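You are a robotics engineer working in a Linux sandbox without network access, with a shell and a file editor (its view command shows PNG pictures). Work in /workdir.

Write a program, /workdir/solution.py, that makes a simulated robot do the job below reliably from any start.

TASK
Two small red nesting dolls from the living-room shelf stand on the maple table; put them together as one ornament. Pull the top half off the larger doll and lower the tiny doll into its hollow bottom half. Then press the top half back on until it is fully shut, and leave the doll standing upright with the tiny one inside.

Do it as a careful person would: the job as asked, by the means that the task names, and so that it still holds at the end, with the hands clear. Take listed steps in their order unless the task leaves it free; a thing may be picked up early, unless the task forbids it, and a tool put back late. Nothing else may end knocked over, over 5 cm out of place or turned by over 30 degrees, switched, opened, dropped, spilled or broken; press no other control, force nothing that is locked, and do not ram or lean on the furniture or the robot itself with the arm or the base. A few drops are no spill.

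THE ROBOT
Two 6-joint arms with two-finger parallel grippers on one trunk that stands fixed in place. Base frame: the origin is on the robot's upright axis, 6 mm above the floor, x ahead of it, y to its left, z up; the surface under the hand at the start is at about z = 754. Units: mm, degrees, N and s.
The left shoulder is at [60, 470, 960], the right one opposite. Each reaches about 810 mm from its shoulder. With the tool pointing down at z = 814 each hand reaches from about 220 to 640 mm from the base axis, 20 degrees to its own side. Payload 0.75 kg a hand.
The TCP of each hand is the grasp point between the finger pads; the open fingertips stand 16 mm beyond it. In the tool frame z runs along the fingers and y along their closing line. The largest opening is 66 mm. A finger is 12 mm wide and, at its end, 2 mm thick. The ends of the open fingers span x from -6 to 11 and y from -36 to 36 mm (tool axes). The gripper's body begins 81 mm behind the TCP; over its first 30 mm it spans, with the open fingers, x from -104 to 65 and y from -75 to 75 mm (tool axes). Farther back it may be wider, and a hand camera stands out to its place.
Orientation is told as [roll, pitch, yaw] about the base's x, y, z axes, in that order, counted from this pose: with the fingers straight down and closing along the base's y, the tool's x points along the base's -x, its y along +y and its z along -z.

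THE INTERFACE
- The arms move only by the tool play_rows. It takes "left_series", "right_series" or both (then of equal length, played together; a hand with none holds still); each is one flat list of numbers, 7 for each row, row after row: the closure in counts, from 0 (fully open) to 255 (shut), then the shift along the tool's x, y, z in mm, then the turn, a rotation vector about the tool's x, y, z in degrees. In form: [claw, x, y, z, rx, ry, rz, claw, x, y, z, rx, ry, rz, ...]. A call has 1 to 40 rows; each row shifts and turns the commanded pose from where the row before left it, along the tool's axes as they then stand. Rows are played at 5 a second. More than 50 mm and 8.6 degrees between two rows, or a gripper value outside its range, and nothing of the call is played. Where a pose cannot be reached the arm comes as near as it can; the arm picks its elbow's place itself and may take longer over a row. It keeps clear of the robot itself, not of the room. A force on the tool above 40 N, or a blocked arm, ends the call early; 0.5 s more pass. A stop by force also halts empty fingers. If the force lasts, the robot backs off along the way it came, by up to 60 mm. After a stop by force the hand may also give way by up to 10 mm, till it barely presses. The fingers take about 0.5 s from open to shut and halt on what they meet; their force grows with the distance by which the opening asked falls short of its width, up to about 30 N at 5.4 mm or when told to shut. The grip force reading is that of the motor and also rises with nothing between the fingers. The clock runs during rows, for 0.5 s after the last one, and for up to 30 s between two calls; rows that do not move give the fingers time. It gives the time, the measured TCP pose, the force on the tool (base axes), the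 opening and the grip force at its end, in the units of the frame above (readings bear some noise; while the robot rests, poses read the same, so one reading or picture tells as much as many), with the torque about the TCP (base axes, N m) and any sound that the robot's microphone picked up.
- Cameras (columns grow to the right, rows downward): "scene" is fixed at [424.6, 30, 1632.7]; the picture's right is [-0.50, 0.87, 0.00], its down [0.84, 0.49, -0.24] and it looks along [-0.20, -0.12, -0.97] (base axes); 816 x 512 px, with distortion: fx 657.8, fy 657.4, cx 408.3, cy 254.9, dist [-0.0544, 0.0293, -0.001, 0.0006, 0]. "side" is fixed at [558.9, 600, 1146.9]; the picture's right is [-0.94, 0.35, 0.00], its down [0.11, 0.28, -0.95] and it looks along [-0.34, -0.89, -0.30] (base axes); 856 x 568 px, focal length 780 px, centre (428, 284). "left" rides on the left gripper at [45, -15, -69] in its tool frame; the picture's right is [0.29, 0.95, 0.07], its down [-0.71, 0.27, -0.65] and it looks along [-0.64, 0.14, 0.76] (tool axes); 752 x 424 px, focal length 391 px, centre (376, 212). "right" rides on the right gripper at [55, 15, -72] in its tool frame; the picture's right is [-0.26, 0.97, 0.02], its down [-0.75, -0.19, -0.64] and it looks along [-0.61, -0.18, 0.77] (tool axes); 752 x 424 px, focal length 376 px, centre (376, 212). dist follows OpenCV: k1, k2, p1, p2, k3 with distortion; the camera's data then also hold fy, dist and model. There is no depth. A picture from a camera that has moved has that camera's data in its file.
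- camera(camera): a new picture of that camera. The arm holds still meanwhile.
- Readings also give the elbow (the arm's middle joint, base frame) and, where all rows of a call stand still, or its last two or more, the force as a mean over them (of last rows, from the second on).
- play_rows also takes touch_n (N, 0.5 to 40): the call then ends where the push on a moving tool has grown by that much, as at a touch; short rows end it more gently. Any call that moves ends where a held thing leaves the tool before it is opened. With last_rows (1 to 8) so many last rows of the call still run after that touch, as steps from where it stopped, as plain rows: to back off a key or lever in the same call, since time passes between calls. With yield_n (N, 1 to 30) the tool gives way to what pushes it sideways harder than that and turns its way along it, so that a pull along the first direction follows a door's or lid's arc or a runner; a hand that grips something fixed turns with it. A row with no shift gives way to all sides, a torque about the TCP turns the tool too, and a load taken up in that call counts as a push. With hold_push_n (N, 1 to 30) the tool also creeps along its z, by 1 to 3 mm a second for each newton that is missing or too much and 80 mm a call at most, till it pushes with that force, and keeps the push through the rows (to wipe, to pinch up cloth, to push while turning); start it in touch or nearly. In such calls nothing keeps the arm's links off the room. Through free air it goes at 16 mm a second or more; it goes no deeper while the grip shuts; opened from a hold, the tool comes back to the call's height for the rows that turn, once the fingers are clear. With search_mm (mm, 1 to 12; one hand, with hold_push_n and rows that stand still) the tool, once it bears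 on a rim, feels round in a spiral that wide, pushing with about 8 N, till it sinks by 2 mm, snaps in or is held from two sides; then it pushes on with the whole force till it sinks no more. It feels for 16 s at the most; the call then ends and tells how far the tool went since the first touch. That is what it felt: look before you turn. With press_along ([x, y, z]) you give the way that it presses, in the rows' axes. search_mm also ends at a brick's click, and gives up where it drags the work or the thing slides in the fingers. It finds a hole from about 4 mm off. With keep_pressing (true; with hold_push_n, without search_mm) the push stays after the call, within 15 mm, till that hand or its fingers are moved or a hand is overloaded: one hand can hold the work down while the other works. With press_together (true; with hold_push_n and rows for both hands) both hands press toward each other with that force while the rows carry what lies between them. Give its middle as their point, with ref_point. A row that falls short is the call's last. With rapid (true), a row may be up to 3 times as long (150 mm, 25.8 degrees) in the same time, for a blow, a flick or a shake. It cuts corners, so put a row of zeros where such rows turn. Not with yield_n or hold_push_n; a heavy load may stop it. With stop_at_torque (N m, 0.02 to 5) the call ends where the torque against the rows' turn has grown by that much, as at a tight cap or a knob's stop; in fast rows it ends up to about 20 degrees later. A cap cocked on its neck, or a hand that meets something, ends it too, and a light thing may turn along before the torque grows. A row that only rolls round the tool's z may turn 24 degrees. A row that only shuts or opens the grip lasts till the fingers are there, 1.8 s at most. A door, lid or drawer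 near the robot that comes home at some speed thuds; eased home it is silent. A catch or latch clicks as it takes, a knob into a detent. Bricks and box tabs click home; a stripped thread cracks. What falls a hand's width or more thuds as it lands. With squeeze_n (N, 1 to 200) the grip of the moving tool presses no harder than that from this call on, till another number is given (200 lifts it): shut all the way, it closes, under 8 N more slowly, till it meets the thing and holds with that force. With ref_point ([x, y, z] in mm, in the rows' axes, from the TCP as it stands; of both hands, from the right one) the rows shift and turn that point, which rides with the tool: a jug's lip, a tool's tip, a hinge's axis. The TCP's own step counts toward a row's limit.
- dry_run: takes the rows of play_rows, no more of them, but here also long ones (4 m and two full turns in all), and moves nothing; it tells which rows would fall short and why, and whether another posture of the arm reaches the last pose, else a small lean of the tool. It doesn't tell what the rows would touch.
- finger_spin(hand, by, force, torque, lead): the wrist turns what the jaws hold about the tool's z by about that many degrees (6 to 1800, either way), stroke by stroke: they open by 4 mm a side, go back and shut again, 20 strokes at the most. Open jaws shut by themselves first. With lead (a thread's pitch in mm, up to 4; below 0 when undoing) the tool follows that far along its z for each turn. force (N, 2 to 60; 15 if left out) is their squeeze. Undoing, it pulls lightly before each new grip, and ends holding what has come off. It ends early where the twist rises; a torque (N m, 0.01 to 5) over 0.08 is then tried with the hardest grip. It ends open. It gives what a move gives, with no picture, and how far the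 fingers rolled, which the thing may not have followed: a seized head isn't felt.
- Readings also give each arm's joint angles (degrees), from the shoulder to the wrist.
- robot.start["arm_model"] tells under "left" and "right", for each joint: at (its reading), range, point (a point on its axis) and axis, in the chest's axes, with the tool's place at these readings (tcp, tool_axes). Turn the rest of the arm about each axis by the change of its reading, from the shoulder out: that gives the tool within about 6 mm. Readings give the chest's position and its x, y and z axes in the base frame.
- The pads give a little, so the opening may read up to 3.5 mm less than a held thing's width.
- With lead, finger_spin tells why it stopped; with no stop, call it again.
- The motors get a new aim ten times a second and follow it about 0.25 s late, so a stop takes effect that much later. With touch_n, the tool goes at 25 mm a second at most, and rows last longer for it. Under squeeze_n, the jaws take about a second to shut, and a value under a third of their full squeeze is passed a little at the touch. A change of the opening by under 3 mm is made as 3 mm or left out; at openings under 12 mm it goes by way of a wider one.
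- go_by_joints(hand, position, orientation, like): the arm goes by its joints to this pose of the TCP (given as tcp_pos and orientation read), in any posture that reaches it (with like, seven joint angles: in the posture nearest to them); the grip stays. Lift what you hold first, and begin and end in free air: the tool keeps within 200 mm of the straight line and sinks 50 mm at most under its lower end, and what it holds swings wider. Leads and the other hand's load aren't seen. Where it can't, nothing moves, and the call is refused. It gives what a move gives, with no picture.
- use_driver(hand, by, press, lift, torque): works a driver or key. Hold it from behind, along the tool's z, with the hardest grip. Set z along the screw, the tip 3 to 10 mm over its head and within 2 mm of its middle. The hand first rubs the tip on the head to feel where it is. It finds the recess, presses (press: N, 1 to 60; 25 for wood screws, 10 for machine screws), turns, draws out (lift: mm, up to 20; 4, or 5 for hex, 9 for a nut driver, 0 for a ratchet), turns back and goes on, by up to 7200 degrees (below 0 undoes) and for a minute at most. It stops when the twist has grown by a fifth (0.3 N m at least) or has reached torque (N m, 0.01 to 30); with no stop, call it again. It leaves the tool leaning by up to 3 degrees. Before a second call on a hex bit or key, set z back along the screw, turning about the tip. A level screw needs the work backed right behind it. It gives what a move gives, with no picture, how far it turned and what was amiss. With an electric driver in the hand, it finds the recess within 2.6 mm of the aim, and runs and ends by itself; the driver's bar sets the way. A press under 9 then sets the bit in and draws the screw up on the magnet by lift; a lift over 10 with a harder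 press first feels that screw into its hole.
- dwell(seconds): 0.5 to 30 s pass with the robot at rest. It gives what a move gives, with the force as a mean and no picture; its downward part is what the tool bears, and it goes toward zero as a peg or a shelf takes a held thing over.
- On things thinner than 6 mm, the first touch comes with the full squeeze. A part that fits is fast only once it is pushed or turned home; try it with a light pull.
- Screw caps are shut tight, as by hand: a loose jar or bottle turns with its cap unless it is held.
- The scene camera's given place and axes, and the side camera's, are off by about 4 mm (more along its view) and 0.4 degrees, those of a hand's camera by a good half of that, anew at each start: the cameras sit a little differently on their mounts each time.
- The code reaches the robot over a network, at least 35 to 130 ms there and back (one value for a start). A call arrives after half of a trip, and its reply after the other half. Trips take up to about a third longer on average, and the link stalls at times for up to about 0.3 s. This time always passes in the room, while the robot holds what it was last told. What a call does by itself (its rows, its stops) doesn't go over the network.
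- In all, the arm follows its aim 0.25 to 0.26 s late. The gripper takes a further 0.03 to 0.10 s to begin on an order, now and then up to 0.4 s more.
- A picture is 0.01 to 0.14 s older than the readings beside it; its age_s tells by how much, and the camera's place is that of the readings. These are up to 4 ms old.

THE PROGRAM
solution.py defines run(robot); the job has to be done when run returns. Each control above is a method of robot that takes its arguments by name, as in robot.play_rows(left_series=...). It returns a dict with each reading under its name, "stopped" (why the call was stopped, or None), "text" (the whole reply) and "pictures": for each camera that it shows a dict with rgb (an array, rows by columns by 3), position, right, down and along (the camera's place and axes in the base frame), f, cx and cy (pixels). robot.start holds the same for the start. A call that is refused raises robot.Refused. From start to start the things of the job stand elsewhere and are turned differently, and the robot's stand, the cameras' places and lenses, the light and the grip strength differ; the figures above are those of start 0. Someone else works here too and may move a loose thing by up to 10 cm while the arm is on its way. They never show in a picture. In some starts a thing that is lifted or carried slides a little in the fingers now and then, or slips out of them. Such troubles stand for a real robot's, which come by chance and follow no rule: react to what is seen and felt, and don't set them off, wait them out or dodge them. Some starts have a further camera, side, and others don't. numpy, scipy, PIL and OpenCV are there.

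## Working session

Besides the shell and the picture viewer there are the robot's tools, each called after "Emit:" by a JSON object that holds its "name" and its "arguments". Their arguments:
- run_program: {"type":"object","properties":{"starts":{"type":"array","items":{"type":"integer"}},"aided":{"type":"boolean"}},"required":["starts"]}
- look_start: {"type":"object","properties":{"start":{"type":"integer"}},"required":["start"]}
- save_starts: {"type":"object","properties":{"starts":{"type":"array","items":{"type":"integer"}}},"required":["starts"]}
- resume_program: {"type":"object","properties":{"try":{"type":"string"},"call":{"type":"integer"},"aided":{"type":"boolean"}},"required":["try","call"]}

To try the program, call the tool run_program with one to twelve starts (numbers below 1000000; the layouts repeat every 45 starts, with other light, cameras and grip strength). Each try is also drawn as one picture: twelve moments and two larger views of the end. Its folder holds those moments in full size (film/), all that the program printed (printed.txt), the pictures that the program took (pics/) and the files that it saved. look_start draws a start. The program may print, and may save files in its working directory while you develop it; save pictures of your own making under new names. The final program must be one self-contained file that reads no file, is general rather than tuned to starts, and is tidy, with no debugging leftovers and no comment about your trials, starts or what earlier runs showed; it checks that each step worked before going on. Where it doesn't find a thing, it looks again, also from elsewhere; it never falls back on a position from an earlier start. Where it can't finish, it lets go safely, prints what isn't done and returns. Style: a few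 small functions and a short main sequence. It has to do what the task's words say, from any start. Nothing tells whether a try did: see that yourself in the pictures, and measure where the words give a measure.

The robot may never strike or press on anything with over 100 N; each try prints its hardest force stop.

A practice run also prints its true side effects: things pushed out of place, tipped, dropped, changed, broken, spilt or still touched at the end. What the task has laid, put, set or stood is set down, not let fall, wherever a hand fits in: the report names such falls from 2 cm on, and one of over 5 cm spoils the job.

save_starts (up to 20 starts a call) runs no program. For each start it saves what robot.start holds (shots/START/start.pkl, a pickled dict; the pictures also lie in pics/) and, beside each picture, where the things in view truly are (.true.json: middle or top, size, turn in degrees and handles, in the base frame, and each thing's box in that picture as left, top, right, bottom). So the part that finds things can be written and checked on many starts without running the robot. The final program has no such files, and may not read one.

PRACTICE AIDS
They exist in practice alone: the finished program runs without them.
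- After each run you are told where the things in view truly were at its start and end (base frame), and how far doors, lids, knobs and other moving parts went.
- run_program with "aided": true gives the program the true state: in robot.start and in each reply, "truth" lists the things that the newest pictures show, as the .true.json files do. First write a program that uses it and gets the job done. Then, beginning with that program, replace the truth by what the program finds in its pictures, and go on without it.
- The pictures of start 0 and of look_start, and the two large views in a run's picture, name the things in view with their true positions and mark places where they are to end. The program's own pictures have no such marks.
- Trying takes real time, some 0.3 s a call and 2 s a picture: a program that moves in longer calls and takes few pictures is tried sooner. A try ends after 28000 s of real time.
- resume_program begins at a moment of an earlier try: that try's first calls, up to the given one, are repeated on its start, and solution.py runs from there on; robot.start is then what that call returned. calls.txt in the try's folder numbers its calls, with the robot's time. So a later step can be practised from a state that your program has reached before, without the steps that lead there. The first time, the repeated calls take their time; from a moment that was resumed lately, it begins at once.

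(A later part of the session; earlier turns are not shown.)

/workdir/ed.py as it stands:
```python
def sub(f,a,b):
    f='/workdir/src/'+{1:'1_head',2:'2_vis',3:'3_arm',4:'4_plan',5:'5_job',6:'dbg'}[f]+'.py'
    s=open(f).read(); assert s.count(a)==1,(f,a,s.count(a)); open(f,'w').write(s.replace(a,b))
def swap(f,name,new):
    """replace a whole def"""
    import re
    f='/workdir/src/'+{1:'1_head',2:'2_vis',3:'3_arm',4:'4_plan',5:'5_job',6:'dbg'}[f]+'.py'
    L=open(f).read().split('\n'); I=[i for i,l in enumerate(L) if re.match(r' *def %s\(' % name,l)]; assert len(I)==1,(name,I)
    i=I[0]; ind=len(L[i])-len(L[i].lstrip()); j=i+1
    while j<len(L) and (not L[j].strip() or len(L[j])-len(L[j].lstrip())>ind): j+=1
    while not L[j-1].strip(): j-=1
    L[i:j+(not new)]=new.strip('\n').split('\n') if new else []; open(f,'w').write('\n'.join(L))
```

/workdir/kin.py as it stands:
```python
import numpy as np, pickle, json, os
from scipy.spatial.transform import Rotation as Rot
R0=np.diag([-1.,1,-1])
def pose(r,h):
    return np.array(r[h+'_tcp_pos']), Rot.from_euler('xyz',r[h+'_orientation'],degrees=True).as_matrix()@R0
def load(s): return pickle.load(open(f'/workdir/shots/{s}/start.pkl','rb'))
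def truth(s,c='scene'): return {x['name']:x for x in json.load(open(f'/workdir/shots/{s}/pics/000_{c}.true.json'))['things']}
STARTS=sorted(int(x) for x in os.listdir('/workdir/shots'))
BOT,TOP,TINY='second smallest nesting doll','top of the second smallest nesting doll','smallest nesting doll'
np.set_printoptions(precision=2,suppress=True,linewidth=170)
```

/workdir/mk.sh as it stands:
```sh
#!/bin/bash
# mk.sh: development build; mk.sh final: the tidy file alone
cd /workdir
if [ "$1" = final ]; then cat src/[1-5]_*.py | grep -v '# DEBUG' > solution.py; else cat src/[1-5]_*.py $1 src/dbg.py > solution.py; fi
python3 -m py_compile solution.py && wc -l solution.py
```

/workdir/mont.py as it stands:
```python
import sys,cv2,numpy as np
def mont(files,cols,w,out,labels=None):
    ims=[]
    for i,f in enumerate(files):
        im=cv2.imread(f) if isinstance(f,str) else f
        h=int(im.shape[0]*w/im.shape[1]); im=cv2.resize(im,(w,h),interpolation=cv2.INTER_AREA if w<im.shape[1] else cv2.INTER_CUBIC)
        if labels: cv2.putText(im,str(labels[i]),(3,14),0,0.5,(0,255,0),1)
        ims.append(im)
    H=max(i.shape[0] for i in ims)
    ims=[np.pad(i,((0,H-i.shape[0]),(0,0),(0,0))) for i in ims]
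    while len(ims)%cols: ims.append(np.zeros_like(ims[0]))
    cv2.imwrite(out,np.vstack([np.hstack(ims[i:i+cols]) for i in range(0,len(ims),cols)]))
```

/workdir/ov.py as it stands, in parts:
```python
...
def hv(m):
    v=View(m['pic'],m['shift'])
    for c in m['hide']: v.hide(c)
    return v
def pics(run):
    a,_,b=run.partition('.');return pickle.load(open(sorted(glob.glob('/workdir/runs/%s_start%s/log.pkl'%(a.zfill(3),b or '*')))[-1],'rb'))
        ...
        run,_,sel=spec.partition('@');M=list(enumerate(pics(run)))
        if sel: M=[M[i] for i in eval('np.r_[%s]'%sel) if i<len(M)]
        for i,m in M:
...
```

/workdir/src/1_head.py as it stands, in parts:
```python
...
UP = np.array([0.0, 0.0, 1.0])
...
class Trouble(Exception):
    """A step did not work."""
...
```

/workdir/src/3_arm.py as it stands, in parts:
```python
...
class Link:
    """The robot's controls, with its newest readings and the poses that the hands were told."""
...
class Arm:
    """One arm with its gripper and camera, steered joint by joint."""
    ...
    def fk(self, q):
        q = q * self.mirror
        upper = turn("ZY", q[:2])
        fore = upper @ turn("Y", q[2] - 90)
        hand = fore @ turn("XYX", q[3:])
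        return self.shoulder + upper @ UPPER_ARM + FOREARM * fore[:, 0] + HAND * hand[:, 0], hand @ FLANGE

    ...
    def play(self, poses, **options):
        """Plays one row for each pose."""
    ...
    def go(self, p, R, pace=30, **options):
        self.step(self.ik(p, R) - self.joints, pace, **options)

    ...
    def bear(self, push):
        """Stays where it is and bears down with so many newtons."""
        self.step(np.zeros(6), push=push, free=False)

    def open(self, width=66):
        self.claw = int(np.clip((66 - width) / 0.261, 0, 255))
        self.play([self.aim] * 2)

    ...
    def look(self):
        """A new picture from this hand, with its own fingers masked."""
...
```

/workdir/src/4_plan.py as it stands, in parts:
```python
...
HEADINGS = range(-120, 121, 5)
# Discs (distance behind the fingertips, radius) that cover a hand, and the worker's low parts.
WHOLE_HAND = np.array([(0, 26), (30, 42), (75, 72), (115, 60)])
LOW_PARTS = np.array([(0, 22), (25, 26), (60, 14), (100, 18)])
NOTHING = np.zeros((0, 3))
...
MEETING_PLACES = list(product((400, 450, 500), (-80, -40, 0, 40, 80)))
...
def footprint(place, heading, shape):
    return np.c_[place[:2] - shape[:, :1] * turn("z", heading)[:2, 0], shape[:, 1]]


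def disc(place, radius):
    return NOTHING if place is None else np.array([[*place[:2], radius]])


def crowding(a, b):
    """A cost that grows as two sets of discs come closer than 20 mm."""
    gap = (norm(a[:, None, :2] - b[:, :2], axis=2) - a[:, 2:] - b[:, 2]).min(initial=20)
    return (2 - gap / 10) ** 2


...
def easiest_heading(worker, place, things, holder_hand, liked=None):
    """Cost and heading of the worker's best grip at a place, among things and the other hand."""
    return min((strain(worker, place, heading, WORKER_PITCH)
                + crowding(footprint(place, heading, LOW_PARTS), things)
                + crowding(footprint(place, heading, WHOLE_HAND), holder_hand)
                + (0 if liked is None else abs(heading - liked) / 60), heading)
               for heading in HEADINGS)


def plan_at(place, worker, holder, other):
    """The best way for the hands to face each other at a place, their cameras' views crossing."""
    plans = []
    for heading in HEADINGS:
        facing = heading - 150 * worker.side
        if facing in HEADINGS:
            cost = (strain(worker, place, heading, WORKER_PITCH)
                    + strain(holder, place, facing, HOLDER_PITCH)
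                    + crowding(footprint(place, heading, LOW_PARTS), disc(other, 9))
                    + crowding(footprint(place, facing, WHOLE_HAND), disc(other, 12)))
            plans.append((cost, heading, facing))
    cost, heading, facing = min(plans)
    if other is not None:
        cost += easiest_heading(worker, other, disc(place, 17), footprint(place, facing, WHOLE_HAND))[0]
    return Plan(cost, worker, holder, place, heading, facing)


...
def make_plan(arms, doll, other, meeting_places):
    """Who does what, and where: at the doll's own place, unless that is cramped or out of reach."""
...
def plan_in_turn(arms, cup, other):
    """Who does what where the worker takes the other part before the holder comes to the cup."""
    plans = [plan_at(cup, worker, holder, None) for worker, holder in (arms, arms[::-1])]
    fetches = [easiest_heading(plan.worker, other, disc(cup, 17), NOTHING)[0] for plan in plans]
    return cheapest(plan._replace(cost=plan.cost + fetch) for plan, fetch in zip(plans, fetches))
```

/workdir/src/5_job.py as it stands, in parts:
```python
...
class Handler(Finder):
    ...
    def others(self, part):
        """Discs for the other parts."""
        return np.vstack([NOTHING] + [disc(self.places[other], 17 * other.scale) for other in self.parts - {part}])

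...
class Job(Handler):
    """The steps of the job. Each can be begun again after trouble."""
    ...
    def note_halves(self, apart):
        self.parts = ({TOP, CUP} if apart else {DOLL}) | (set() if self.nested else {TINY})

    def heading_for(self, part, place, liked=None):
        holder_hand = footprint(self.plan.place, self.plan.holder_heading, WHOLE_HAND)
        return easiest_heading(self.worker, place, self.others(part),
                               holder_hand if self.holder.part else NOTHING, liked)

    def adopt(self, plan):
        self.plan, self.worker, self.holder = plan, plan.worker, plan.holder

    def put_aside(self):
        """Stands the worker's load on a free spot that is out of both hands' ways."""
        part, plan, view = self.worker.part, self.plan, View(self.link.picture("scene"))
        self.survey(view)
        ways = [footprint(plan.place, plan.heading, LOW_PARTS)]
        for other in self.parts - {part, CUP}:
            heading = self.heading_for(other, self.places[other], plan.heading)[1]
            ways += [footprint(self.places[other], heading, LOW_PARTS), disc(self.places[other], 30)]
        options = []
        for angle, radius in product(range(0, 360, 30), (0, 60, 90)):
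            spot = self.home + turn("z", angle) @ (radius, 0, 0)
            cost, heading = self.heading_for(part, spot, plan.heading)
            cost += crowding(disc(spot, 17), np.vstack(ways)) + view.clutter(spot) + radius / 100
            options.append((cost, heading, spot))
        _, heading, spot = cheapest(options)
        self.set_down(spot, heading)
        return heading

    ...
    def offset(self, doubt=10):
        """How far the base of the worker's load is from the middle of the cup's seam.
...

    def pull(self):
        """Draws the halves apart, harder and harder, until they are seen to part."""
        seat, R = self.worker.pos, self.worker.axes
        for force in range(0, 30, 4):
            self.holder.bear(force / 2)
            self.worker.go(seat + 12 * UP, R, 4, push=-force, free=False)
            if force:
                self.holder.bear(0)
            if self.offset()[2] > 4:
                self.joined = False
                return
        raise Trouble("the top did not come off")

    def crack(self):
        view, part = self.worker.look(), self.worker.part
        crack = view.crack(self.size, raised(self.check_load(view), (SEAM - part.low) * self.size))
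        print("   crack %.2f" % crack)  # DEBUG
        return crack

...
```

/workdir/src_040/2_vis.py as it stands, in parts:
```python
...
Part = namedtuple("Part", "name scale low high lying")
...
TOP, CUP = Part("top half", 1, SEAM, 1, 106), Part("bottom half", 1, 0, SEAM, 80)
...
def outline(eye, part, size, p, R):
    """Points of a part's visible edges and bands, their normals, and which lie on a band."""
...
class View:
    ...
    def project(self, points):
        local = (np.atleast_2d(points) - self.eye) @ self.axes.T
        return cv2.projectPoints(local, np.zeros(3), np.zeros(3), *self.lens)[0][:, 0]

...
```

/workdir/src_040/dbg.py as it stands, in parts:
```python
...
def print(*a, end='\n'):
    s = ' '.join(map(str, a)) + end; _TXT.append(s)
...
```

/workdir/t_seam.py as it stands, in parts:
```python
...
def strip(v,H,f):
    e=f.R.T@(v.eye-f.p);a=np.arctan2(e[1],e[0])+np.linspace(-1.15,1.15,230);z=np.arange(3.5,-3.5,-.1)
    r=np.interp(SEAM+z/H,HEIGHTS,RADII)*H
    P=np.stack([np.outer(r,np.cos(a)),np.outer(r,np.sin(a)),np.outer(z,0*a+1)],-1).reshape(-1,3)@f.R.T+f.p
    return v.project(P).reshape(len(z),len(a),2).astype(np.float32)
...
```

Emit:
{"name": "resume_program", "arguments": {"try": "041_start12", "call": 50}}

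```text
start 12: the program ran to its end; ended at 73 s after 8 calls; force stops 0; side effects: nesting doll is still touched; picture: runs/044_start12/film.png
truly, at the start (base frame, mm): second smallest nesting doll middle [489.0, 116.0, 773.0], turned 109.0 degrees; smallest nesting doll middle [394.0, 46.0, 777.0], turned 174.0 degrees; top of the second smallest nesting doll middle [489.0, 116.0, 800.0], turned 109.0 degrees; tea timer middle [677.0, 296.0, 821.0], turned 142.0 degrees; tumbler middle [614.0, 457.0, 804.0], turned 101.0 degrees; mug middle [600.0, 568.0, 806.0], turned -134.0 degrees
truly, at the end (base frame, mm): second smallest nesting doll middle [491.0, 114.0, 773.0], turned 110.0 degrees; smallest nesting doll middle [394.0, 46.0, 777.0], turned 174.0 degrees; top of the second smallest nesting doll middle [491.0, 114.0, 800.0], turned 110.0 degrees; tea timer middle [677.0, 296.0, 821.0], turned 142.0 degrees; poetry book middle [681.0, -175.0, 791.0], turned 127.0 degrees; travel book middle [681.0, -175.0, 770.0], turned 140.0 degrees; tumbler middle [614.0, 457.0, 804.0], turned 101.0 degrees; wooden tray middle [927.0, 129.0, 789.0], turned 97.0 degrees
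32.5; 31.8
```

```bash
cd /workdir && cat > x_pull.py <<'EOF'


def run(robot):
    Arm.calibrate = lambda s: np.zeros(3)
    link = Link(robot, lambda s: None)
    h, w = Arm(link, "left"), Arm(link, "right")
    h.claw = w.claw = 255
    link.aims = dict(right=w.fk(w.joints + [0, -2.1, .4, .6, -.5, -.8]), left=h.fk(h.joints + [0, -.7, .1, .2, .3, 0]))
    p, R = h.aim; p0 = h.pos; q0 = w.pos
    h.look(); w.look()
    for d in (3, -3, 6, -6, 10, -10, 0):
        h.play([(p + d / 2 * R[:, 1], R)] + 2 * [(p + d * R[:, 1], R)])
        print("s", d, (h.pos - p0)[0].round(1), w.width, h.width, round(h.reading["left_force"][0]))
        h.look(); w.look()
EOF
./mk.sh x_pull.py
```

```text
1257 solution.py
```

Emit:
{"name": "resume_program", "arguments": {"try": "041_start12", "call": 57, "aided": true}}

```text
start 12: the program ran to its end; ended at 83 s after 23 calls; force stops 0; side effects: nesting doll is still touched; nesting doll/cap is still touched; picture: runs/045_start12/film.png
truly, at the start (base frame, mm): second smallest nesting doll middle [489.0, 116.0, 773.0], turned 109.0 degrees; smallest nesting doll middle [394.0, 46.0, 777.0], turned 174.0 degrees; top of the second smallest nesting doll middle [489.0, 116.0, 800.0], turned 109.0 degrees; tea timer middle [677.0, 296.0, 821.0], turned 142.0 degrees; tumbler middle [614.0, 457.0, 804.0], turned 101.0 degrees; mug middle [600.0, 568.0, 806.0], turned -134.0 degrees
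truly, at the end (base frame, mm): second smallest nesting doll middle [490.0, 115.0, 778.0], turned 103.0 degrees; smallest nesting doll middle [394.0, 46.0, 777.0], turned 174.0 degrees; top of the second smallest nesting doll middle [493.0, 121.0, 807.0], turned 110.0 degrees; tea timer middle [677.0, 296.0, 821.0], turned 142.0 degrees; poetry book middle [681.0, -175.0, 791.0], turned 127.0 degrees; travel book middle [681.0, -175.0, 770.0], turned 140.0 degrees; tumbler middle [614.0, 457.0, 804.0], turned 101.0 degrees; wooden tray middle [927.0, 129.0, 789.0], turned 97.0 degrees
s 3 2.0 31.1 31.8 -11; s -3 0.3 30.8 31.8 18; s 6 3.3 30.8 31.8 -20; s -6 -1.9 29.7 31.5 19; s 10 5.6 29.7 31.5 -22; pop 81.2; s -10 -4.8 29.7 31.1 22; s 0 -1.3 29.7 31.1 -18
```

```bash
cd /workdir && cat > e.py <<'EOF'
from ed import *
swap(5,'pull','''
    def pull(self):
        """Draws the halves apart, harder and harder, until they are seen to part or the grip slides."""
        arm = self.worker
        seat, R, width = arm.pos, arm.axes, arm.width
        for force in range(0, 30, 4):
            self.holder.bear(force / 2)
            arm.go(seat + 12 * UP, R, 4, push=-force, free=False)
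            if force:
                self.holder.bear(0)
            if self.offset()[2] > 4:
                self.joined = False
                return
            if self.joined and arm.width < width - 1.8:
                break
        arm.bear(0)
        raise Trouble("the top did not come off")
''')
sub(4,'''# Discs (distance behind the fingertips, radius) that cover a hand, and the worker's low parts.
WHOLE_HAND = np.array([(0, 26), (30, 42), (75, 72), (115, 60)])
LOW_PARTS = np.array([(0, 22), (25, 26), (60, 14), (100, 18)])''','''# Discs (distance behind the fingertips, radius) that cover a hand, and what of it is as low as
# the dolls when its tips are at the table or at the seam.
WHOLE_HAND = np.array([(0, 26), (30, 42), (75, 72), (115, 60)])
HAND_AT_TABLE = np.array([(0, 26), (30, 40), (50, 46), (100, 24)])
HAND_AT_SEAM = np.array([(0, 22), (25, 26), (60, 14), (100, 18)])''')
sub(4,"crowding(footprint(place, heading, LOW_PARTS), things)","crowding(footprint(place, heading, HAND_AT_TABLE), things)")
sub(4,"crowding(footprint(place, heading, LOW_PARTS), disc(other, 9))","crowding(footprint(place, heading, HAND_AT_SEAM), disc(other, 9))")
sub(5,"footprint(plan.place, plan.heading, LOW_PARTS)","footprint(plan.place, plan.heading, HAND_AT_SEAM)")
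sub(5,"footprint(self.places[other], heading, LOW_PARTS)","footprint(self.places[other], heading, HAND_AT_TABLE)")
EOF
python3 e.py && ./mk.sh; cat t_plan.py
```

```text
1249 solution.py
import kin,time
for f in ('1_head','2_vis','3_arm','4_plan'): exec(open('src/%s.py'%f).read())
class Rb: pass
Rb.start=kin.load(0);arms=[Arm(Rb,'left'),Arm(Rb,'right')]
for s in range(45):
    t=kin.truth(s);d,y=[np.r_[t[k]['centre'][:2],760] for k in (kin.BOT,kin.TINY)];t0=time.time();P=make_plan(arms,d,y,MEETING_PLACES)
    c,h=easiest_heading(P.worker,y,disc(P.place,17),footprint(P.place,P.holder_heading,WHOLE_HAND))
    print(s,'%.1f'%P.cost,P.worker.name,'' if P.place is d else P.place,P.heading,P.holder_heading,'tiny %.1f %d'%(c,h),'rel',int(norm(y-d)),int(np.degrees(np.arctan2(*(y-d)[1::-1]))),
      '%.1f %.1f %.1f %.1f'%(strain(P.worker,P.place,P.heading,44),strain(P.holder,P.place,P.holder_heading,36),crowding(footprint(P.place,P.heading,LOW_PARTS),disc(y,9)),crowding(footprint(P.place,P.holder_heading,WHOLE_HAND),disc(y,12))),'%.1fs'%(time.time()-t0))
```

```bash
cd /workdir && cat > t_plan.py <<'EOF'
import kin,time,sys
for f in ('1_head','2_vis','3_arm','4_plan','5_job'): exec(''.join(l for l in open('src/%s.py'%f) if '# DEBUG' not in l))
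Arm.calibrate=lambda s:np.zeros(3)
def gap(a,b): return (norm(a[:, None, :2] - b[:, :2], axis=2) - a[:, 2:] - b[:, 2]).min()
for s in (map(int,sys.argv[1:]) if sys.argv[1:] else range(45)):
    class Rb:
        start=kin.load(s)
        def camera(camera): return Rb.start
    J=Job(Rb);t=kin.truth(s);d,y=[np.r_[t[k]['centre'][:2],760] for k in (kin.BOT,kin.TINY)];t0=time.time();P=make_plan(J.arms,d,y,MEETING_PLACES)
    J.adopt(P);J.home=d;J.places={TINY:y,CUP:P.place,TOP:P.place};J.note_halves(True);J.holder.part=CUP;J.worker.part=TOP;J.survey=lambda v:None
    J.set_down=lambda p,h:J.places.update({TOP:p})
    ht=J.put_aside();sp=J.places[TOP];c,h=J.heading_for(TINY,y,P.heading)
    print(s,'%.1f'%P.cost,P.worker.name[0],'' if P.place is d else P.place[:2],P.heading,P.holder_heading,'| top',(sp-d)[:2].astype(int),ht,'%.1f'%J.heading_for(TOP,sp)[0],'gap %d'%gap(footprint(sp,ht,HAND_AT_TABLE),J.others(TOP)),
      '| tiny',(y-d)[:2].astype(int),'%.1f %d'%(J.heading_for(TINY,y)[0],h),'gap %d'%gap(footprint(y,h,HAND_AT_TABLE),J.others(TINY)),'turn %.1f'%plan_in_turn(J.arms,P.place,y).cost)
EOF
python3 t_plan.py | tr -s ' '
```

```text
0 1.1 r 75 -75 | top [ 77 -45] 75 0.4 gap 44 | tiny [-143 -111] 0.0 75 gap 138 turn 1.1
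1 8.3 l -80 70 | top [45 77] -80 0.4 gap 47 | tiny [-40 37] 3.8 -80 gap 11 turn 1.8
2 2.2 r 80 -70 | top [-77 -45] 35 0.1 gap 24 | tiny [-116 -155] 0.7 80 gap 73 turn 2.2
3 1.3 l -70 80 | top [77 45] -70 0.4 gap 42 | tiny [-109 10] 0.1 -75 gap 66 turn 1.2
4 1.4 r 75 -75 | top [90 0] 85 1.2 gap 24 | tiny [ 16 -93] 0.0 75 gap 51 turn 1.2
5 1.1 r 75 -75 | top [ 77 -45] 70 0.4 gap 42 | tiny [-80 -41] 0.0 35 gap 46 turn 1.1
6 1.1 r 75 -75 | top [ 77 -45] 65 0.4 gap 40 | tiny [-92 -65] 0.0 80 gap 69 turn 1.1
7 2.3 r 70 -80 | top [ 45 -77] 70 0.3 gap 47 | tiny [-65 -68] 0.0 75 gap 51 turn 1.2
8 1.4 r 75 -75 | top [ 45 -77] 75 0.5 gap 47 | tiny [-133 -94] 0.3 80 gap 119 turn 1.4
9 1.1 r 75 -75 | top [ 45 -77] 75 0.4 gap 47 | tiny [-111 -192] 0.0 75 gap 150 turn 1.1
10 1.5 r 30 -120 | top [-77 45] 30 0.0 gap 47 | tiny [-53 -81] 0.0 30 gap 53 turn 1.2
11 1.1 r 75 -75 | top [ 77 -45] 70 0.4 gap 22 | tiny [ 140 -104] 0.3 70 gap 42 turn 1.1
12 2.3 r 60 -90 | top [ 45 -77] 60 0.1 gap 47 | tiny [-95 -70] 0.0 30 gap 75 turn 1.5
13 1.8 l -70 80 | top [-77 45] -70 0.0 gap 47 | tiny [95 14] 0.6 -75 gap 40 turn 1.6
14 1.4 r 75 -75 | top [-77 -45] 80 0.1 gap 47 | tiny [ 42 -123] 0.0 75 gap 86 turn 1.4
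15 1.6 r 80 -70 | top [-77 -45] 80 0.0 gap 47 | tiny [107 -78] 0.4 80 gap 89 turn 1.1
16 1.5 r 30 -120 | top [-77 45] 30 0.0 gap 47 | tiny [ -14 -134] 0.0 20 gap 91 turn 1.1
17 1.1 r 80 -70 | top [ 77 -45] 80 0.5 gap 47 | tiny [ -22 -171] 0.0 80 gap 117 turn 1.1
18 1.1 r 75 -75 | top [ 45 -77] 65 0.4 gap 22 | tiny [ 71 -187] 0.0 75 gap 69 turn 1.1
19 1.1 r 75 -75 | top [ 77 -45] 70 0.4 gap 42 | tiny [ -58 -167] 0.0 75 gap 133 turn 1.1
20 1.5 r 35 -115 | top [-90 0] 40 0.2 gap 47 | tiny [-15 -97] 0.0 25 gap 55 turn 1.3
21 13.6 r [500. -80.] 75 -75 | top [30 51] 70 0.0 gap 32 | tiny [-63 -75] 0.0 55 gap 114 turn 1.1
22 1.5 r 80 -70 | top [ 77 -45] 80 0.5 gap 47 | tiny [-98 -18] 0.3 35 gap 56 turn 1.4
23 1.6 r 80 -70 | top [-77 -45] 80 0.0 gap 47 | tiny [125 -27] 0.4 80 gap 75 turn 1.2
24 1.6 r 80 -70 | top [-77 -45] 85 0.0 gap 47 | tiny [ 77 -72] 0.5 80 gap 62 turn 1.1
25 1.1 r 75 -75 | top [ 77 -45] 75 0.4 gap 44 | tiny [ -26 -183] 0.0 75 gap 129 turn 1.1
26 1.1 r 80 -70 | top [ 45 -77] 80 0.5 gap 47 | tiny [ -80 -107] 0.0 80 gap 85 turn 1.1
27 2.0 r 55 -95 | top [-90 0] 30 0.0 gap 47 | tiny [-10 -80] 0.0 20 gap 37 turn 1.1
28 2.0 r 80 -70 | top [ 77 -45] 80 0.5 gap 47 | tiny [-104 -88] 0.8 90 gap 93 turn 1.9
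29 1.1 r 75 -75 | top [ 45 -77] 75 0.5 gap 47 | tiny [-74 -47] 0.0 75 gap 44 turn 1.1
30 1.1 r 75 -75 | top [-77 -45] 35 0.0 gap 47 | tiny [ 89 -136] 0.0 75 gap 119 turn 1.1
31 3.0 l -80 70 | top [-77 45] -80 0.0 gap 47 | tiny [123 -18] 0.6 -80 gap 55 turn 2.5
32 1.5 r 115 -35 | top [ 77 -45] 85 0.5 gap 47 | tiny [ -51 -109] 0.0 85 gap 77 turn 1.2
33 13.1 r [500. -80.] 75 -75 | top [ 51 -30] 40 0.0 gap 58 | tiny [-3 56] 0.0 70 gap 18 turn 1.1
34 1.7 r 30 -120 | top [-77 44] 30 0.0 gap 47 | tiny [ -7 -77] 0.0 20 gap 34 turn 1.1
35 1.3 r 80 -70 | top [ 45 -77] 80 0.5 gap 47 | tiny [135 -73] 0.5 80 gap 29 turn 1.1
36 1.7 r 60 -90 | top [-90 0] 45 0.1 gap 47 | tiny [ 81 -125] 0.0 65 gap 105 turn 1.3
37 1.1 r 70 -80 | top [-77 -45] 30 0.0 gap 47 | tiny [ 3 -155] 0.0 70 gap 93 turn 1.1
38 1.2 r 65 -85 | top [ 45 -77] 65 0.4 gap 47 | tiny [-122 -101] 0.0 25 gap 115 turn 1.1
39 10.6 r [500. 0.] 75 -75 | top [ 0 -90] 75 0.0 gap 69 | tiny [-43 8] 0.0 30 gap 50 turn 1.1
40 1.3 r 80 -70 | top [ 45 -77] 80 0.5 gap 47 | tiny [-120 -129] 0.1 80 gap 129 turn 1.3
41 1.1 r 75 -75 | top [-77 -45] 75 0.0 gap 47 | tiny [ 4 -181] 0.0 75 gap 115 turn 1.1
42 1.1 l -75 75 | top [77 45] -75 0.4 gap 44 | tiny [-132 -19] 0.0 -80 gap 80 turn 1.1
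43 1.4 r 80 -70 | top [-77 -45] 80 0.0 gap 47 | tiny [ 40 -84] 0.3 80 gap 50 turn 1.1
44 1.1 r 75 -75 | top [-77 -45] 80 0.0 gap 47 | tiny [ 21 -111] 0.0 75 gap 69 turn 1.1
```

Emit:
{"name": "run_program", "arguments": {"starts": [13,14,15,16,17,18,19,20,22,23,24,25], "aided": true}}

```text
start 13: the program ran to its end; ended at 278 s after 211 calls; force stops 0; side effects: none; picture: runs/046_start13/film.png
truly, at the start (base frame, mm): second smallest nesting doll middle [444.0, 98.0, 782.0], turned 77.0 degrees; smallest nesting doll middle [539.0, 112.0, 786.0], turned 110.0 degrees; tumbler middle [541.0, 404.0, 813.0], turned 102.0 degrees; top of the second smallest nesting doll middle [444.0, 98.0, 809.0], turned 77.0 degrees; poetry book middle [583.0, -210.0, 800.0], turned 117.0 degrees; travel book middle [583.0, -210.0, 779.0], turned 130.0 degrees; tea timer middle [726.0, 354.0, 829.0], turned 94.0 degrees; mug middle [617.0, 617.0, 814.0], turned -134.0 degrees
truly, at the end (base frame, mm): second smallest nesting doll middle [445.0, 98.0, 782.0], turned 77.0 degrees; smallest nesting doll middle [444.0, 100.0, 790.0], turned 79.0 degrees; top of the second smallest nesting doll middle [445.0, 98.0, 809.0], turned 75.0 degrees; tumbler middle [541.0, 404.0, 813.0], turned 102.0 degrees; poetry book middle [583.0, -210.0, 800.0], turned 117.0 degrees; travel book middle [583.0, -210.0, 779.0], turned 130.0 degrees
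Trouble: the right camera does not show the larger doll where it should be; pop 126.9; snap 240.5; Done: the doll stands shut, with the tiny one inside.

start 14: the program ran to its end; ended at 612 s after 396 calls; force stops 0; side effects: none; picture: runs/046_start14/film.png
truly, at the start (base frame, mm): second smallest nesting doll middle [409.0, 9.0, 768.0], turned 95.0 degrees; smallest nesting doll middle [451.0, -114.0, 772.0], turned 11.0 degrees; top of the second smallest nesting doll middle [409.0, 9.0, 794.0], turned 95.0 degrees; poetry book middle [510.0, -327.0, 788.0], turned 86.0 degrees; travel book middle [511.0, -327.0, 767.0], turned 99.0 degrees; tea timer middle [697.0, 161.0, 817.0], turned 84.0 degrees; tumbler middle [653.0, 309.0, 801.0], turned 107.0 degrees
truly, at the end (base frame, mm): second smallest nesting doll middle [406.0, 8.0, 768.0], turned 95.0 degrees; smallest nesting doll middle [406.0, 8.0, 776.0], turned 10.0 degrees; poetry book middle [510.0, -327.0, 788.0], turned 86.0 degrees; travel book middle [511.0, -327.0, 767.0], turned 99.0 degrees; top of the second smallest nesting doll middle [331.0, -35.0, 770.0], turned 100.0 degrees; tumbler middle [653.0, 309.0, 801.0], turned 107.0 degrees
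e bottom half; Trouble: the tiny doll is not where it was; Trouble: the tiny doll is not where it was; Trouble: the tiny doll is not where it was; Trouble: the tiny doll is not where it was; Trouble: the tiny doll is not where it was; Trouble: the tiny doll is not where it was; Trouble: the tiny doll is not where it was; Trouble: the tiny doll is not where it was; Not done: the tiny doll is not inside the larger one.

start 15: the program ran to its end; ended at 284 s after 212 calls; force stops 0; side effects: none; picture: runs/046_start15/film.png
truly, at the start (base frame, mm): second smallest nesting doll middle [434.0, 47.0, 775.0], turned 80.0 degrees; smallest nesting doll middle [541.0, -31.0, 779.0], turned 167.0 degrees; top of the second smallest nesting doll middle [434.0, 47.0, 801.0], turned 80.0 degrees; poetry book middle [568.0, -276.0, 794.0], turned 65.0 degrees; travel book middle [568.0, -276.0, 773.0], turned 78.0 degrees; tumbler middle [570.0, 333.0, 807.0], turned 84.0 degrees
truly, at the end (base frame, mm): second smallest nesting doll middle [435.0, 42.0, 775.0], turned 82.0 degrees; smallest nesting doll middle [436.0, 43.0, 783.0], turned 165.0 degrees; poetry book middle [568.0, -276.0, 794.0], turned 65.0 degrees; top of the second smallest nesting doll middle [435.0, 42.0, 801.0], turned 82.0 degrees; tumbler middle [570.0, 333.0, 807.0], turned 84.0 degrees; travel book middle [568.0, -276.0, 773.0], turned 78.0 degrees; tea timer middle [705.0, 212.0, 823.0], turned 93.0 degrees
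pop 87.1; snap 244.0; Done: the doll stands shut, with the tiny one inside.

start 16: the program ran to its end; ended at 354 s after 281 calls; force stops 0; side effects: none; picture: runs/046_start16/film.png
truly, at the start (base frame, mm): second smallest nesting doll middle [431.0, 62.0, 782.0], turned 75.0 degrees; smallest nesting doll middle [417.0, -72.0, 786.0], turned -137.0 degrees; top of the second smallest nesting doll middle [431.0, 62.0, 809.0], turned 75.0 degrees; poetry book middle [602.0, -246.0, 800.0], turned 121.0 degrees; travel book middle [602.0, -246.0, 779.0], turned 134.0 degrees; tumbler middle [521.0, 401.0, 813.0], turned 40.0 degrees; tea timer middle [668.0, 241.0, 830.0], turned 144.0 degrees
truly, at the end (base frame, mm): second smallest nesting doll middle [427.0, 65.0, 782.0], turned 80.0 degrees; smallest nesting doll middle [427.0, 64.0, 790.0], turned -139.0 degrees; top of the second smallest nesting doll middle [427.0, 65.0, 809.0], turned 79.0 degrees; tumbler middle [521.0, 401.0, 813.0], turned 40.0 degrees; poetry book middle [602.0, -246.0, 800.0], turned 121.0 degrees; travel book middle [602.0, -246.0, 779.0], turned 134.0 degrees; tea timer middle [668.0, 241.0, 830.0], turned 144.0 degrees; mug middle [565.0, 559.0, 815.0], turned -161.0 degrees
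pop 60.4; Trouble: the left camera does not show the larger doll where it should be; snap 316.6; Done: the doll stands shut, with the tiny one inside.

start 17: the program ran to its end; ended at 264 s after 212 calls; force stops 0; side effects: none; picture: runs/046_start17/film.png
truly, at the start (base frame, mm): second smallest nesting doll middle [425.0, 39.0, 775.0], turned 86.0 degrees; smallest nesting doll middle [403.0, -132.0, 779.0], turned 102.0 degrees; top of the second smallest nesting doll middle [425.0, 39.0, 800.0], turned 86.0 degrees; poetry book middle [566.0, -289.0, 795.0], turned 137.0 degrees; travel book middle [566.0, -289.0, 774.0], turned 150.0 degrees; tea timer middle [673.0, 147.0, 825.0], turned 98.0 degrees; tumbler middle [605.0, 341.0, 808.0], turned 89.0 degrees
truly, at the end (base frame, mm): second smallest nesting doll middle [427.0, 37.0, 775.0], turned 92.0 degrees; smallest nesting doll middle [427.0, 38.0, 783.0], turned 105.0 degrees; poetry book middle [566.0, -289.0, 795.0], turned 137.0 degrees; top of the second smallest nesting doll middle [427.0, 37.0, 800.0], turned 90.0 degrees; travel book middle [566.0, -289.0, 774.0], turned 150.0 degrees; tumbler middle [605.0, 341.0, 808.0], turned 89.0 degrees; mug middle [614.0, 448.0, 810.0], turned 171.0 degrees; tea timer middle [673.0, 147.0, 825.0], turned 98.0 degrees
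pop 79.2; snap 224.7; Done: the doll stands shut, with the tiny one inside.

start 18: the program ran to its end; ended at 156 s after 114 calls; force stops 0; side effects: nesting doll is still touched; nesting doll/cap is still touched; picture: runs/046_start18/film.png
truly, at the start (base frame, mm): second smallest nesting doll middle [499.0, 42.0, 769.0], turned 70.0 degrees; smallest nesting doll middle [570.0, -145.0, 773.0], turned -91.0 degrees; top of the second smallest nesting doll middle [499.0, 42.0, 796.0], turned 70.0 degrees; tumbler middle [596.0, 321.0, 801.0], turned 81.0 degrees; poetry book middle [609.0, -285.0, 788.0], turned 62.0 degrees; tea timer middle [755.0, 179.0, 817.0], turned 88.0 degrees; travel book middle [609.0, -286.0, 767.0], turned 75.0 degrees
truly, at the end (base frame, mm): second smallest nesting doll middle [497.0, 43.0, 770.0], turned 69.0 degrees; smallest nesting doll middle [475.0, -165.0, 773.0], turned -99.0 degrees; top of the second smallest nesting doll middle [500.0, 37.0, 828.0], turned 70.0 degrees; tumbler middle [596.0, 321.0, 801.0], turned 81.0 degrees; tea timer middle [755.0, 179.0, 817.0], turned 88.0 degrees; poetry book middle [609.0, -285.0, 788.0], turned 62.0 degrees; travel book middle [609.0, -286.0, 767.0], turned 75.0 degrees; teaspoon middle [767.0, 371.0, 762.0], turned 78.0 degrees; wooden tray middle [936.0, -6.0, 786.0], turned 87.0 degrees
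y", line 1003, in hover;   File "solution.py", line 976, in offset;   File "solution.py", line 960, in sightings;   File "solution.py", line 1208, in <lambda>;   File "solution.py", line 1224, in _fit;   File "solution.py", line 218, in fit;   File "solution.py", line 209, in refine;   File "solution.py", line 189, in edges;   File "solution.py", line 159, in project; TypeError: 'NoneType' object is not subscriptable

start 19: the program ran to its end; ended at 262 s after 212 calls; force stops 0; side effects: none; picture: runs/046_start19/film.png
truly, at the start (base frame, mm): second smallest nesting doll middle [440.0, 101.0, 773.0], turned 69.0 degrees; smallest nesting doll middle [382.0, -66.0, 778.0], turned -86.0 degrees; top of the second smallest nesting doll middle [440.0, 101.0, 801.0], turned 69.0 degrees; tea timer middle [640.0, 259.0, 821.0], turned 50.0 degrees; tumbler middle [567.0, 438.0, 804.0], turned 109.0 degrees; poetry book middle [620.0, -250.0, 791.0], turned 68.0 degrees; travel book middle [620.0, -250.0, 770.0], turned 81.0 degrees
truly, at the end (base frame, mm): second smallest nesting doll middle [436.0, 102.0, 773.0], turned 65.0 degrees; smallest nesting doll middle [435.0, 104.0, 782.0], turned -92.0 degrees; top of the second smallest nesting doll middle [436.0, 102.0, 801.0], turned 67.0 degrees; tumbler middle [567.0, 438.0, 804.0], turned 109.0 degrees; poetry book middle [620.0, -250.0, 791.0], turned 68.0 degrees; tea timer middle [640.0, 259.0, 821.0], turned 50.0 degrees; travel book middle [620.0, -250.0, 770.0], turned 81.0 degrees; napkin middle [588.0, -497.0, 760.0], its own corners [[694.0, -593.0, 759.0], [694.0, -587.0, 760.0], [687.0, -589.0, 761.0], [684.0, -592.0, 762.0]], 26% lying open
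pop 34.4; snap 35.4; pop 77.4; snap 224.8; Done: the doll stands shut, with the tiny one inside.

start 20: the program ran to its end; ended at 369 s after 211 calls; force stops 1, the hardest at 40 N; side effects: none; picture: runs/046_start20/film.png
truly, at the start (base frame, mm): second smallest nesting doll middle [409.0, 63.0, 767.0], turned 80.0 degrees; smallest nesting doll middle [394.0, -34.0, 771.0], turned 129.0 degrees; top of the second smallest nesting doll middle [409.0, 63.0, 792.0], turned 80.0 degrees; tumbler middle [558.0, 320.0, 800.0], turned 89.0 degrees; tea timer middle [684.0, 244.0, 816.0], turned 89.0 degrees; mug middle [552.0, 495.0, 801.0], turned 145.0 degrees; poetry book middle [540.0, -227.0, 787.0], turned 72.0 degrees; travel book middle [541.0, -227.0, 766.0], turned 85.0 degrees; teaspoon middle [664.0, 390.0, 761.0], turned 78.0 degrees
truly, at the end (base frame, mm): second smallest nesting doll middle [413.0, 71.0, 767.0], turned 81.0 degrees; smallest nesting doll middle [394.0, -34.0, 771.0], turned 129.0 degrees; poetry book middle [540.0, -227.0, 787.0], turned 72.0 degrees; travel book middle [541.0, -227.0, 766.0], turned 85.0 degrees; top of the second smallest nesting doll middle [454.0, 108.0, 765.0], turned 51.0 degrees; tumbler middle [558.0, 320.0, 800.0], turned 89.0 degrees; tea timer middle [684.0, 244.0, 816.0], turned 89.0 degrees; napkin middle [574.0, -523.0, 756.0], its own corners [[680.0, -620.0, 754.0], [680.0, -614.0, 756.0], [672.0, -616.0, 757.0], [669.0, -619.0, 758.0]], 26% lying open
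rouble: the larger doll is not where it was; Trouble: the larger doll is not where it was; Trouble: the larger doll is not where it was; Trouble: the larger doll is not where it was; Trouble: the larger doll is not where it was; Trouble: the larger doll is not where it was; Trouble: the larger doll is not where it was; Trouble: the larger doll is not where it was; Not done: the tiny doll is not inside the larger one.

start 22: the program ran to its end; ended at 706 s after 418 calls; force stops 0; side effects: none; picture: runs/046_start22/film.png
truly, at the start (base frame, mm): second smallest nesting doll middle [420.0, 55.0, 771.0], turned 73.0 degrees; smallest nesting doll middle [322.0, 37.0, 775.0], turned -53.0 degrees; top of the second smallest nesting doll middle [420.0, 55.0, 796.0], turned 73.0 degrees; tumbler middle [516.0, 340.0, 804.0], turned 88.0 degrees; tea timer middle [604.0, 262.0, 821.0], turned 136.0 degrees; poetry book middle [577.0, -204.0, 791.0], turned 39.0 degrees; travel book middle [577.0, -204.0, 770.0], turned 52.0 degrees; teaspoon middle [641.0, 370.0, 765.0], turned 103.0 degrees
truly, at the end (base frame, mm): second smallest nesting doll middle [421.0, 49.0, 771.0], turned 67.0 degrees; smallest nesting doll middle [322.0, 37.0, 775.0], turned -53.0 degrees; tumbler middle [516.0, 340.0, 804.0], turned 88.0 degrees; top of the second smallest nesting doll middle [421.0, 49.0, 797.0], turned 70.0 degrees; poetry book middle [577.0, -204.0, 791.0], turned 39.0 degrees; tea timer middle [604.0, 262.0, 821.0], turned 136.0 degrees; travel book middle [577.0, -204.0, 770.0], turned 52.0 degrees
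is not where it was; Trouble: the left camera does not show the larger doll where it should be; Trouble: the left camera does not show the larger doll where it should be; Trouble: the larger doll is not where it was; Trouble: the left camera does not show the larger doll where it should be; Trouble: the left camera does not show the larger doll where it should be; Not done: the tiny doll is not inside the larger one.

start 23: the program ran to its end; ended at 298 s after 209 calls; force stops 0; side effects: none; picture: runs/046_start23/film.png
truly, at the start (base frame, mm): second smallest nesting doll middle [423.0, 10.0, 776.0], turned 77.0 degrees; smallest nesting doll middle [548.0, -17.0, 780.0], turned 48.0 degrees; top of the second smallest nesting doll middle [423.0, 10.0, 801.0], turned 77.0 degrees; poetry book middle [546.0, -313.0, 796.0], turned 85.0 degrees; travel book middle [546.0, -313.0, 775.0], turned 98.0 degrees; tumbler middle [562.0, 296.0, 809.0], turned 134.0 degrees; tea timer middle [655.0, 159.0, 825.0], turned 84.0 degrees
truly, at the end (base frame, mm): second smallest nesting doll middle [419.0, 6.0, 776.0], turned 73.0 degrees; smallest nesting doll middle [555.0, -75.0, 780.0], turned 47.0 degrees; poetry book middle [546.0, -313.0, 796.0], turned 85.0 degrees; travel book middle [546.0, -313.0, 775.0], turned 98.0 degrees; tumbler middle [562.0, 296.0, 809.0], turned 134.0 degrees; top of the second smallest nesting doll middle [419.0, 6.0, 801.0], turned 73.0 degrees; mug middle [630.0, 402.0, 810.0], turned -102.0 degrees; tea timer middle [655.0, 159.0, 825.0], turned 84.0 degrees; mug middle [578.0, 576.0, 810.0], turned 137.0 degrees
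pop 78.9; Trouble: the left camera does not show the larger doll where it should be; Trouble: the right camera does not show the tiny doll where it should be; snap 264.6; Done: the doll stands shut, with the tiny one inside.

start 24: the program ran to its end; ended at 270 s after 252 calls; force stops 0; side effects: none; picture: runs/046_start24/film.png
truly, at the start (base frame, mm): second smallest nesting doll middle [429.0, 97.0, 779.0], turned 108.0 degrees; smallest nesting doll middle [506.0, 25.0, 784.0], turned 137.0 degrees; top of the second smallest nesting doll middle [429.0, 97.0, 807.0], turned 108.0 degrees; poetry book middle [606.0, -179.0, 798.0], turned 71.0 degrees; tea timer middle [651.0, 234.0, 827.0], turned 145.0 degrees; travel book middle [606.0, -179.0, 777.0], turned 84.0 degrees; tumbler middle [554.0, 471.0, 811.0], turned 86.0 degrees
truly, at the end (base frame, mm): second smallest nesting doll middle [430.0, 97.0, 779.0], turned 109.0 degrees; smallest nesting doll middle [430.0, 96.0, 788.0], turned 138.0 degrees; top of the second smallest nesting doll middle [430.0, 97.0, 807.0], turned 112.0 degrees; tumbler middle [554.0, 471.0, 811.0], turned 86.0 degrees; poetry book middle [606.0, -179.0, 798.0], turned 71.0 degrees; tea timer middle [651.0, 234.0, 827.0], turned 145.0 degrees; travel book middle [606.0, -179.0, 777.0], turned 84.0 degrees; mug middle [557.0, 570.0, 812.0], turned -148.0 degrees
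pop 72.9; snap 238.1; Done: the doll stands shut, with the tiny one inside.

start 25: the program ran to its end; ended at 256 s after 215 calls; force stops 0; side effects: none; picture: runs/046_start25/film.png
truly, at the start (base frame, mm): second smallest nesting doll middle [488.0, -46.0, 783.0], turned 75.0 degrees; smallest nesting doll middle [462.0, -229.0, 787.0], turned -37.0 degrees; top of the second smallest nesting doll middle [488.0, -46.0, 808.0], turned 75.0 degrees; tumbler middle [678.0, 250.0, 815.0], turned 37.0 degrees; tea timer middle [737.0, 101.0, 832.0], turned 85.0 degrees; poetry book middle [659.0, -404.0, 802.0], turned 59.0 degrees
truly, at the end (base frame, mm): second smallest nesting doll middle [488.0, -46.0, 783.0], turned 71.0 degrees; smallest nesting doll middle [490.0, -46.0, 790.0], turned -41.0 degrees; top of the second smallest nesting doll middle [488.0, -46.0, 808.0], turned 70.0 degrees; poetry book middle [659.0, -404.0, 802.0], turned 59.0 degrees; tumbler middle [678.0, 250.0, 815.0], turned 37.0 degrees; travel book middle [659.0, -404.0, 781.0], turned 72.0 degrees
pop 73.1; snap 225.4; Done: the doll stands shut, with the tiny one inside.
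```

```bash
cd /workdir && cat > tr.py <<'EOF'
# tr.py run : the last picture before each trouble
import sys,re,glob
out=[]
for f in sorted(glob.glob('/workdir/runs/%03d_start*/log.txt'%int(sys.argv[1]))):
    s=f.split('start')[1].split('/')[0];P=[]
    for l in open(f):
        m=re.match(r' +\. pic (\d+)',l)
        if m: pic=m[1]
        elif l.startswith('Trouble') and len(P)<int((sys.argv+[3])[2]): P.append(pic);print(s,pic,l.strip()[9:80],file=sys.stderr)
    if P: out.append('%s.%s@%s'%(sys.argv[1],s,','.join(P)))
print(*out)
EOF
python3 ov.py $(python3 tr.py 46)
```

```text
13 12 the right camera does not show the larger doll where it should be
14 10 the larger doll is not where it was
14 41 the tiny doll is not in the bottom half
14 49 the tiny doll is not where it was
16 15 the left camera does not show the larger doll where it should be
18 26 the right camera does not show the tiny doll where it should be
20 12 stopped in row 3 (right hand): the force on the tool passed its limit a
20 15 the larger doll is not where it was
20 18 the larger doll is not where it was
22 12 the larger doll is not where it was
22 19 the larger doll is not where it was
22 30 the left camera does not show the larger doll where it should be
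23 13 the left camera does not show the larger doll where it should be
23 35 the right camera does not show the tiny doll where it should be
```

View /workdir/pics/m.png

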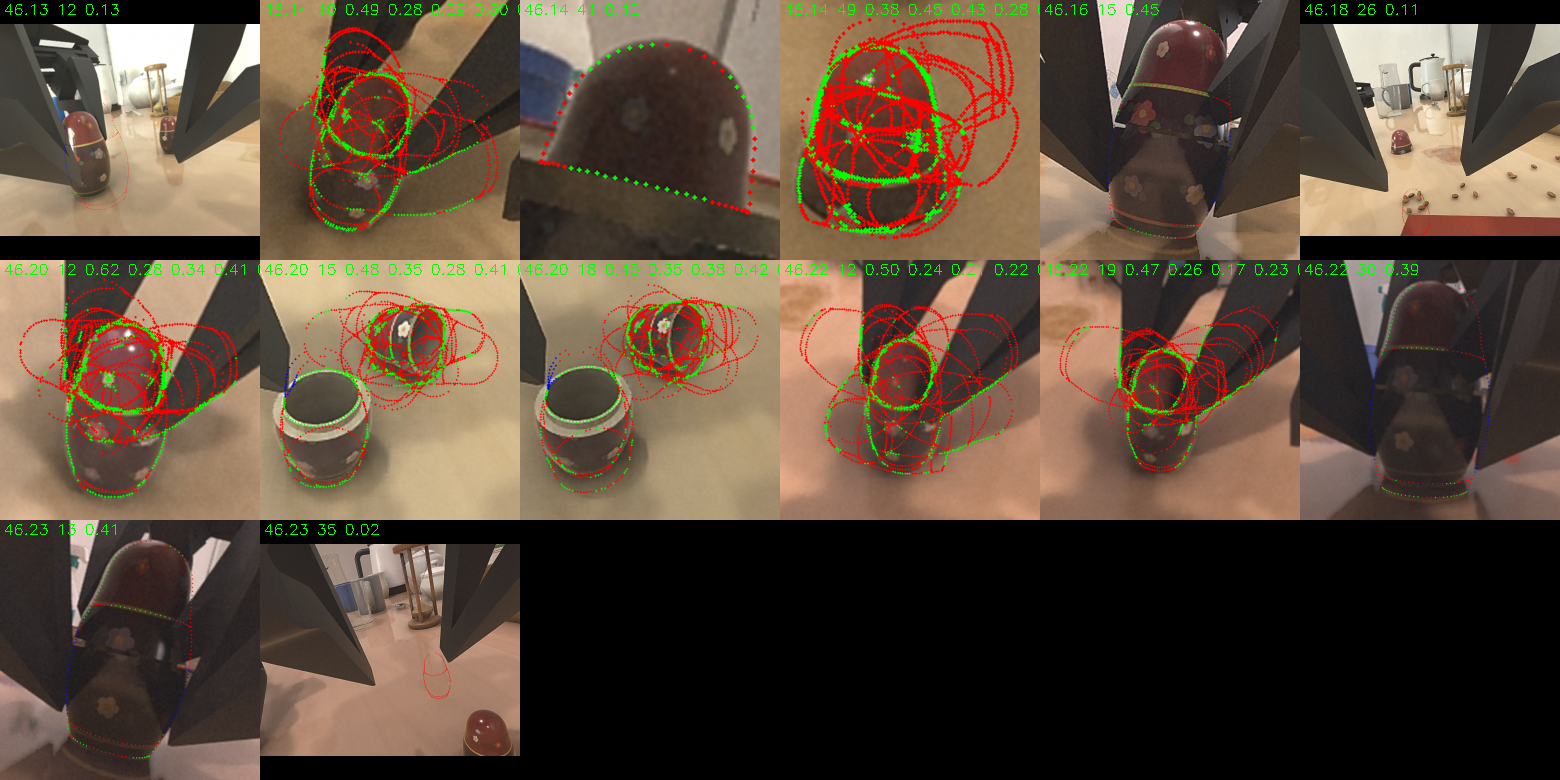

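```bash
cd /workdir && cat > br.py <<'EOF'
from ov import *
ims=[[],[],[]];L=[]
for spec in sys.argv[1:]:
    run,_,sel=spec.partition('@');M=pics(run)
    for i in eval('np.r_[%s]'%sel):
        m=M[i];v=hv(m);f=m['fits'][0];U=v.project(outline(v.eye,Part(*f[0]),f[1],*f[5][1:])[0]);c=(U.min(0)+U.max(0))/2;r=int(np.ptp(U,axis=0).max()*.62)
        cut=lambda im:cv2.resize(cv2.getRectSubPix(im,(2*r,2*r),tuple(map(float,c)))[::-1,::-1],(400,400),interpolation=cv2.INTER_CUBIC)
        im=np.log(np.float32(m['pic']['rgb'][...,::-1])+5);a=cut(np.uint8(np.clip((im-2.7)/2.2,0,1)*255));ims[0].append(a)
        ims[1].append(cv2.cvtColor(cut(np.uint8(np.clip((v.redness+.1)/.7,0,1)*255)),cv2.COLOR_GRAY2BGR));L.append('%s %d'%(run,i))
        for u in U: cv2.circle(a,tuple(map(int,(200-(u-c)*200/r))),1,(0,255,0),-1)
mont(ims[0]+ims[1],len(L),390,'pics/m.png',L+L)
EOF
python3 br.py 46.22@30,12 46.23@13 46.14@10
```

```text
(no output)
```

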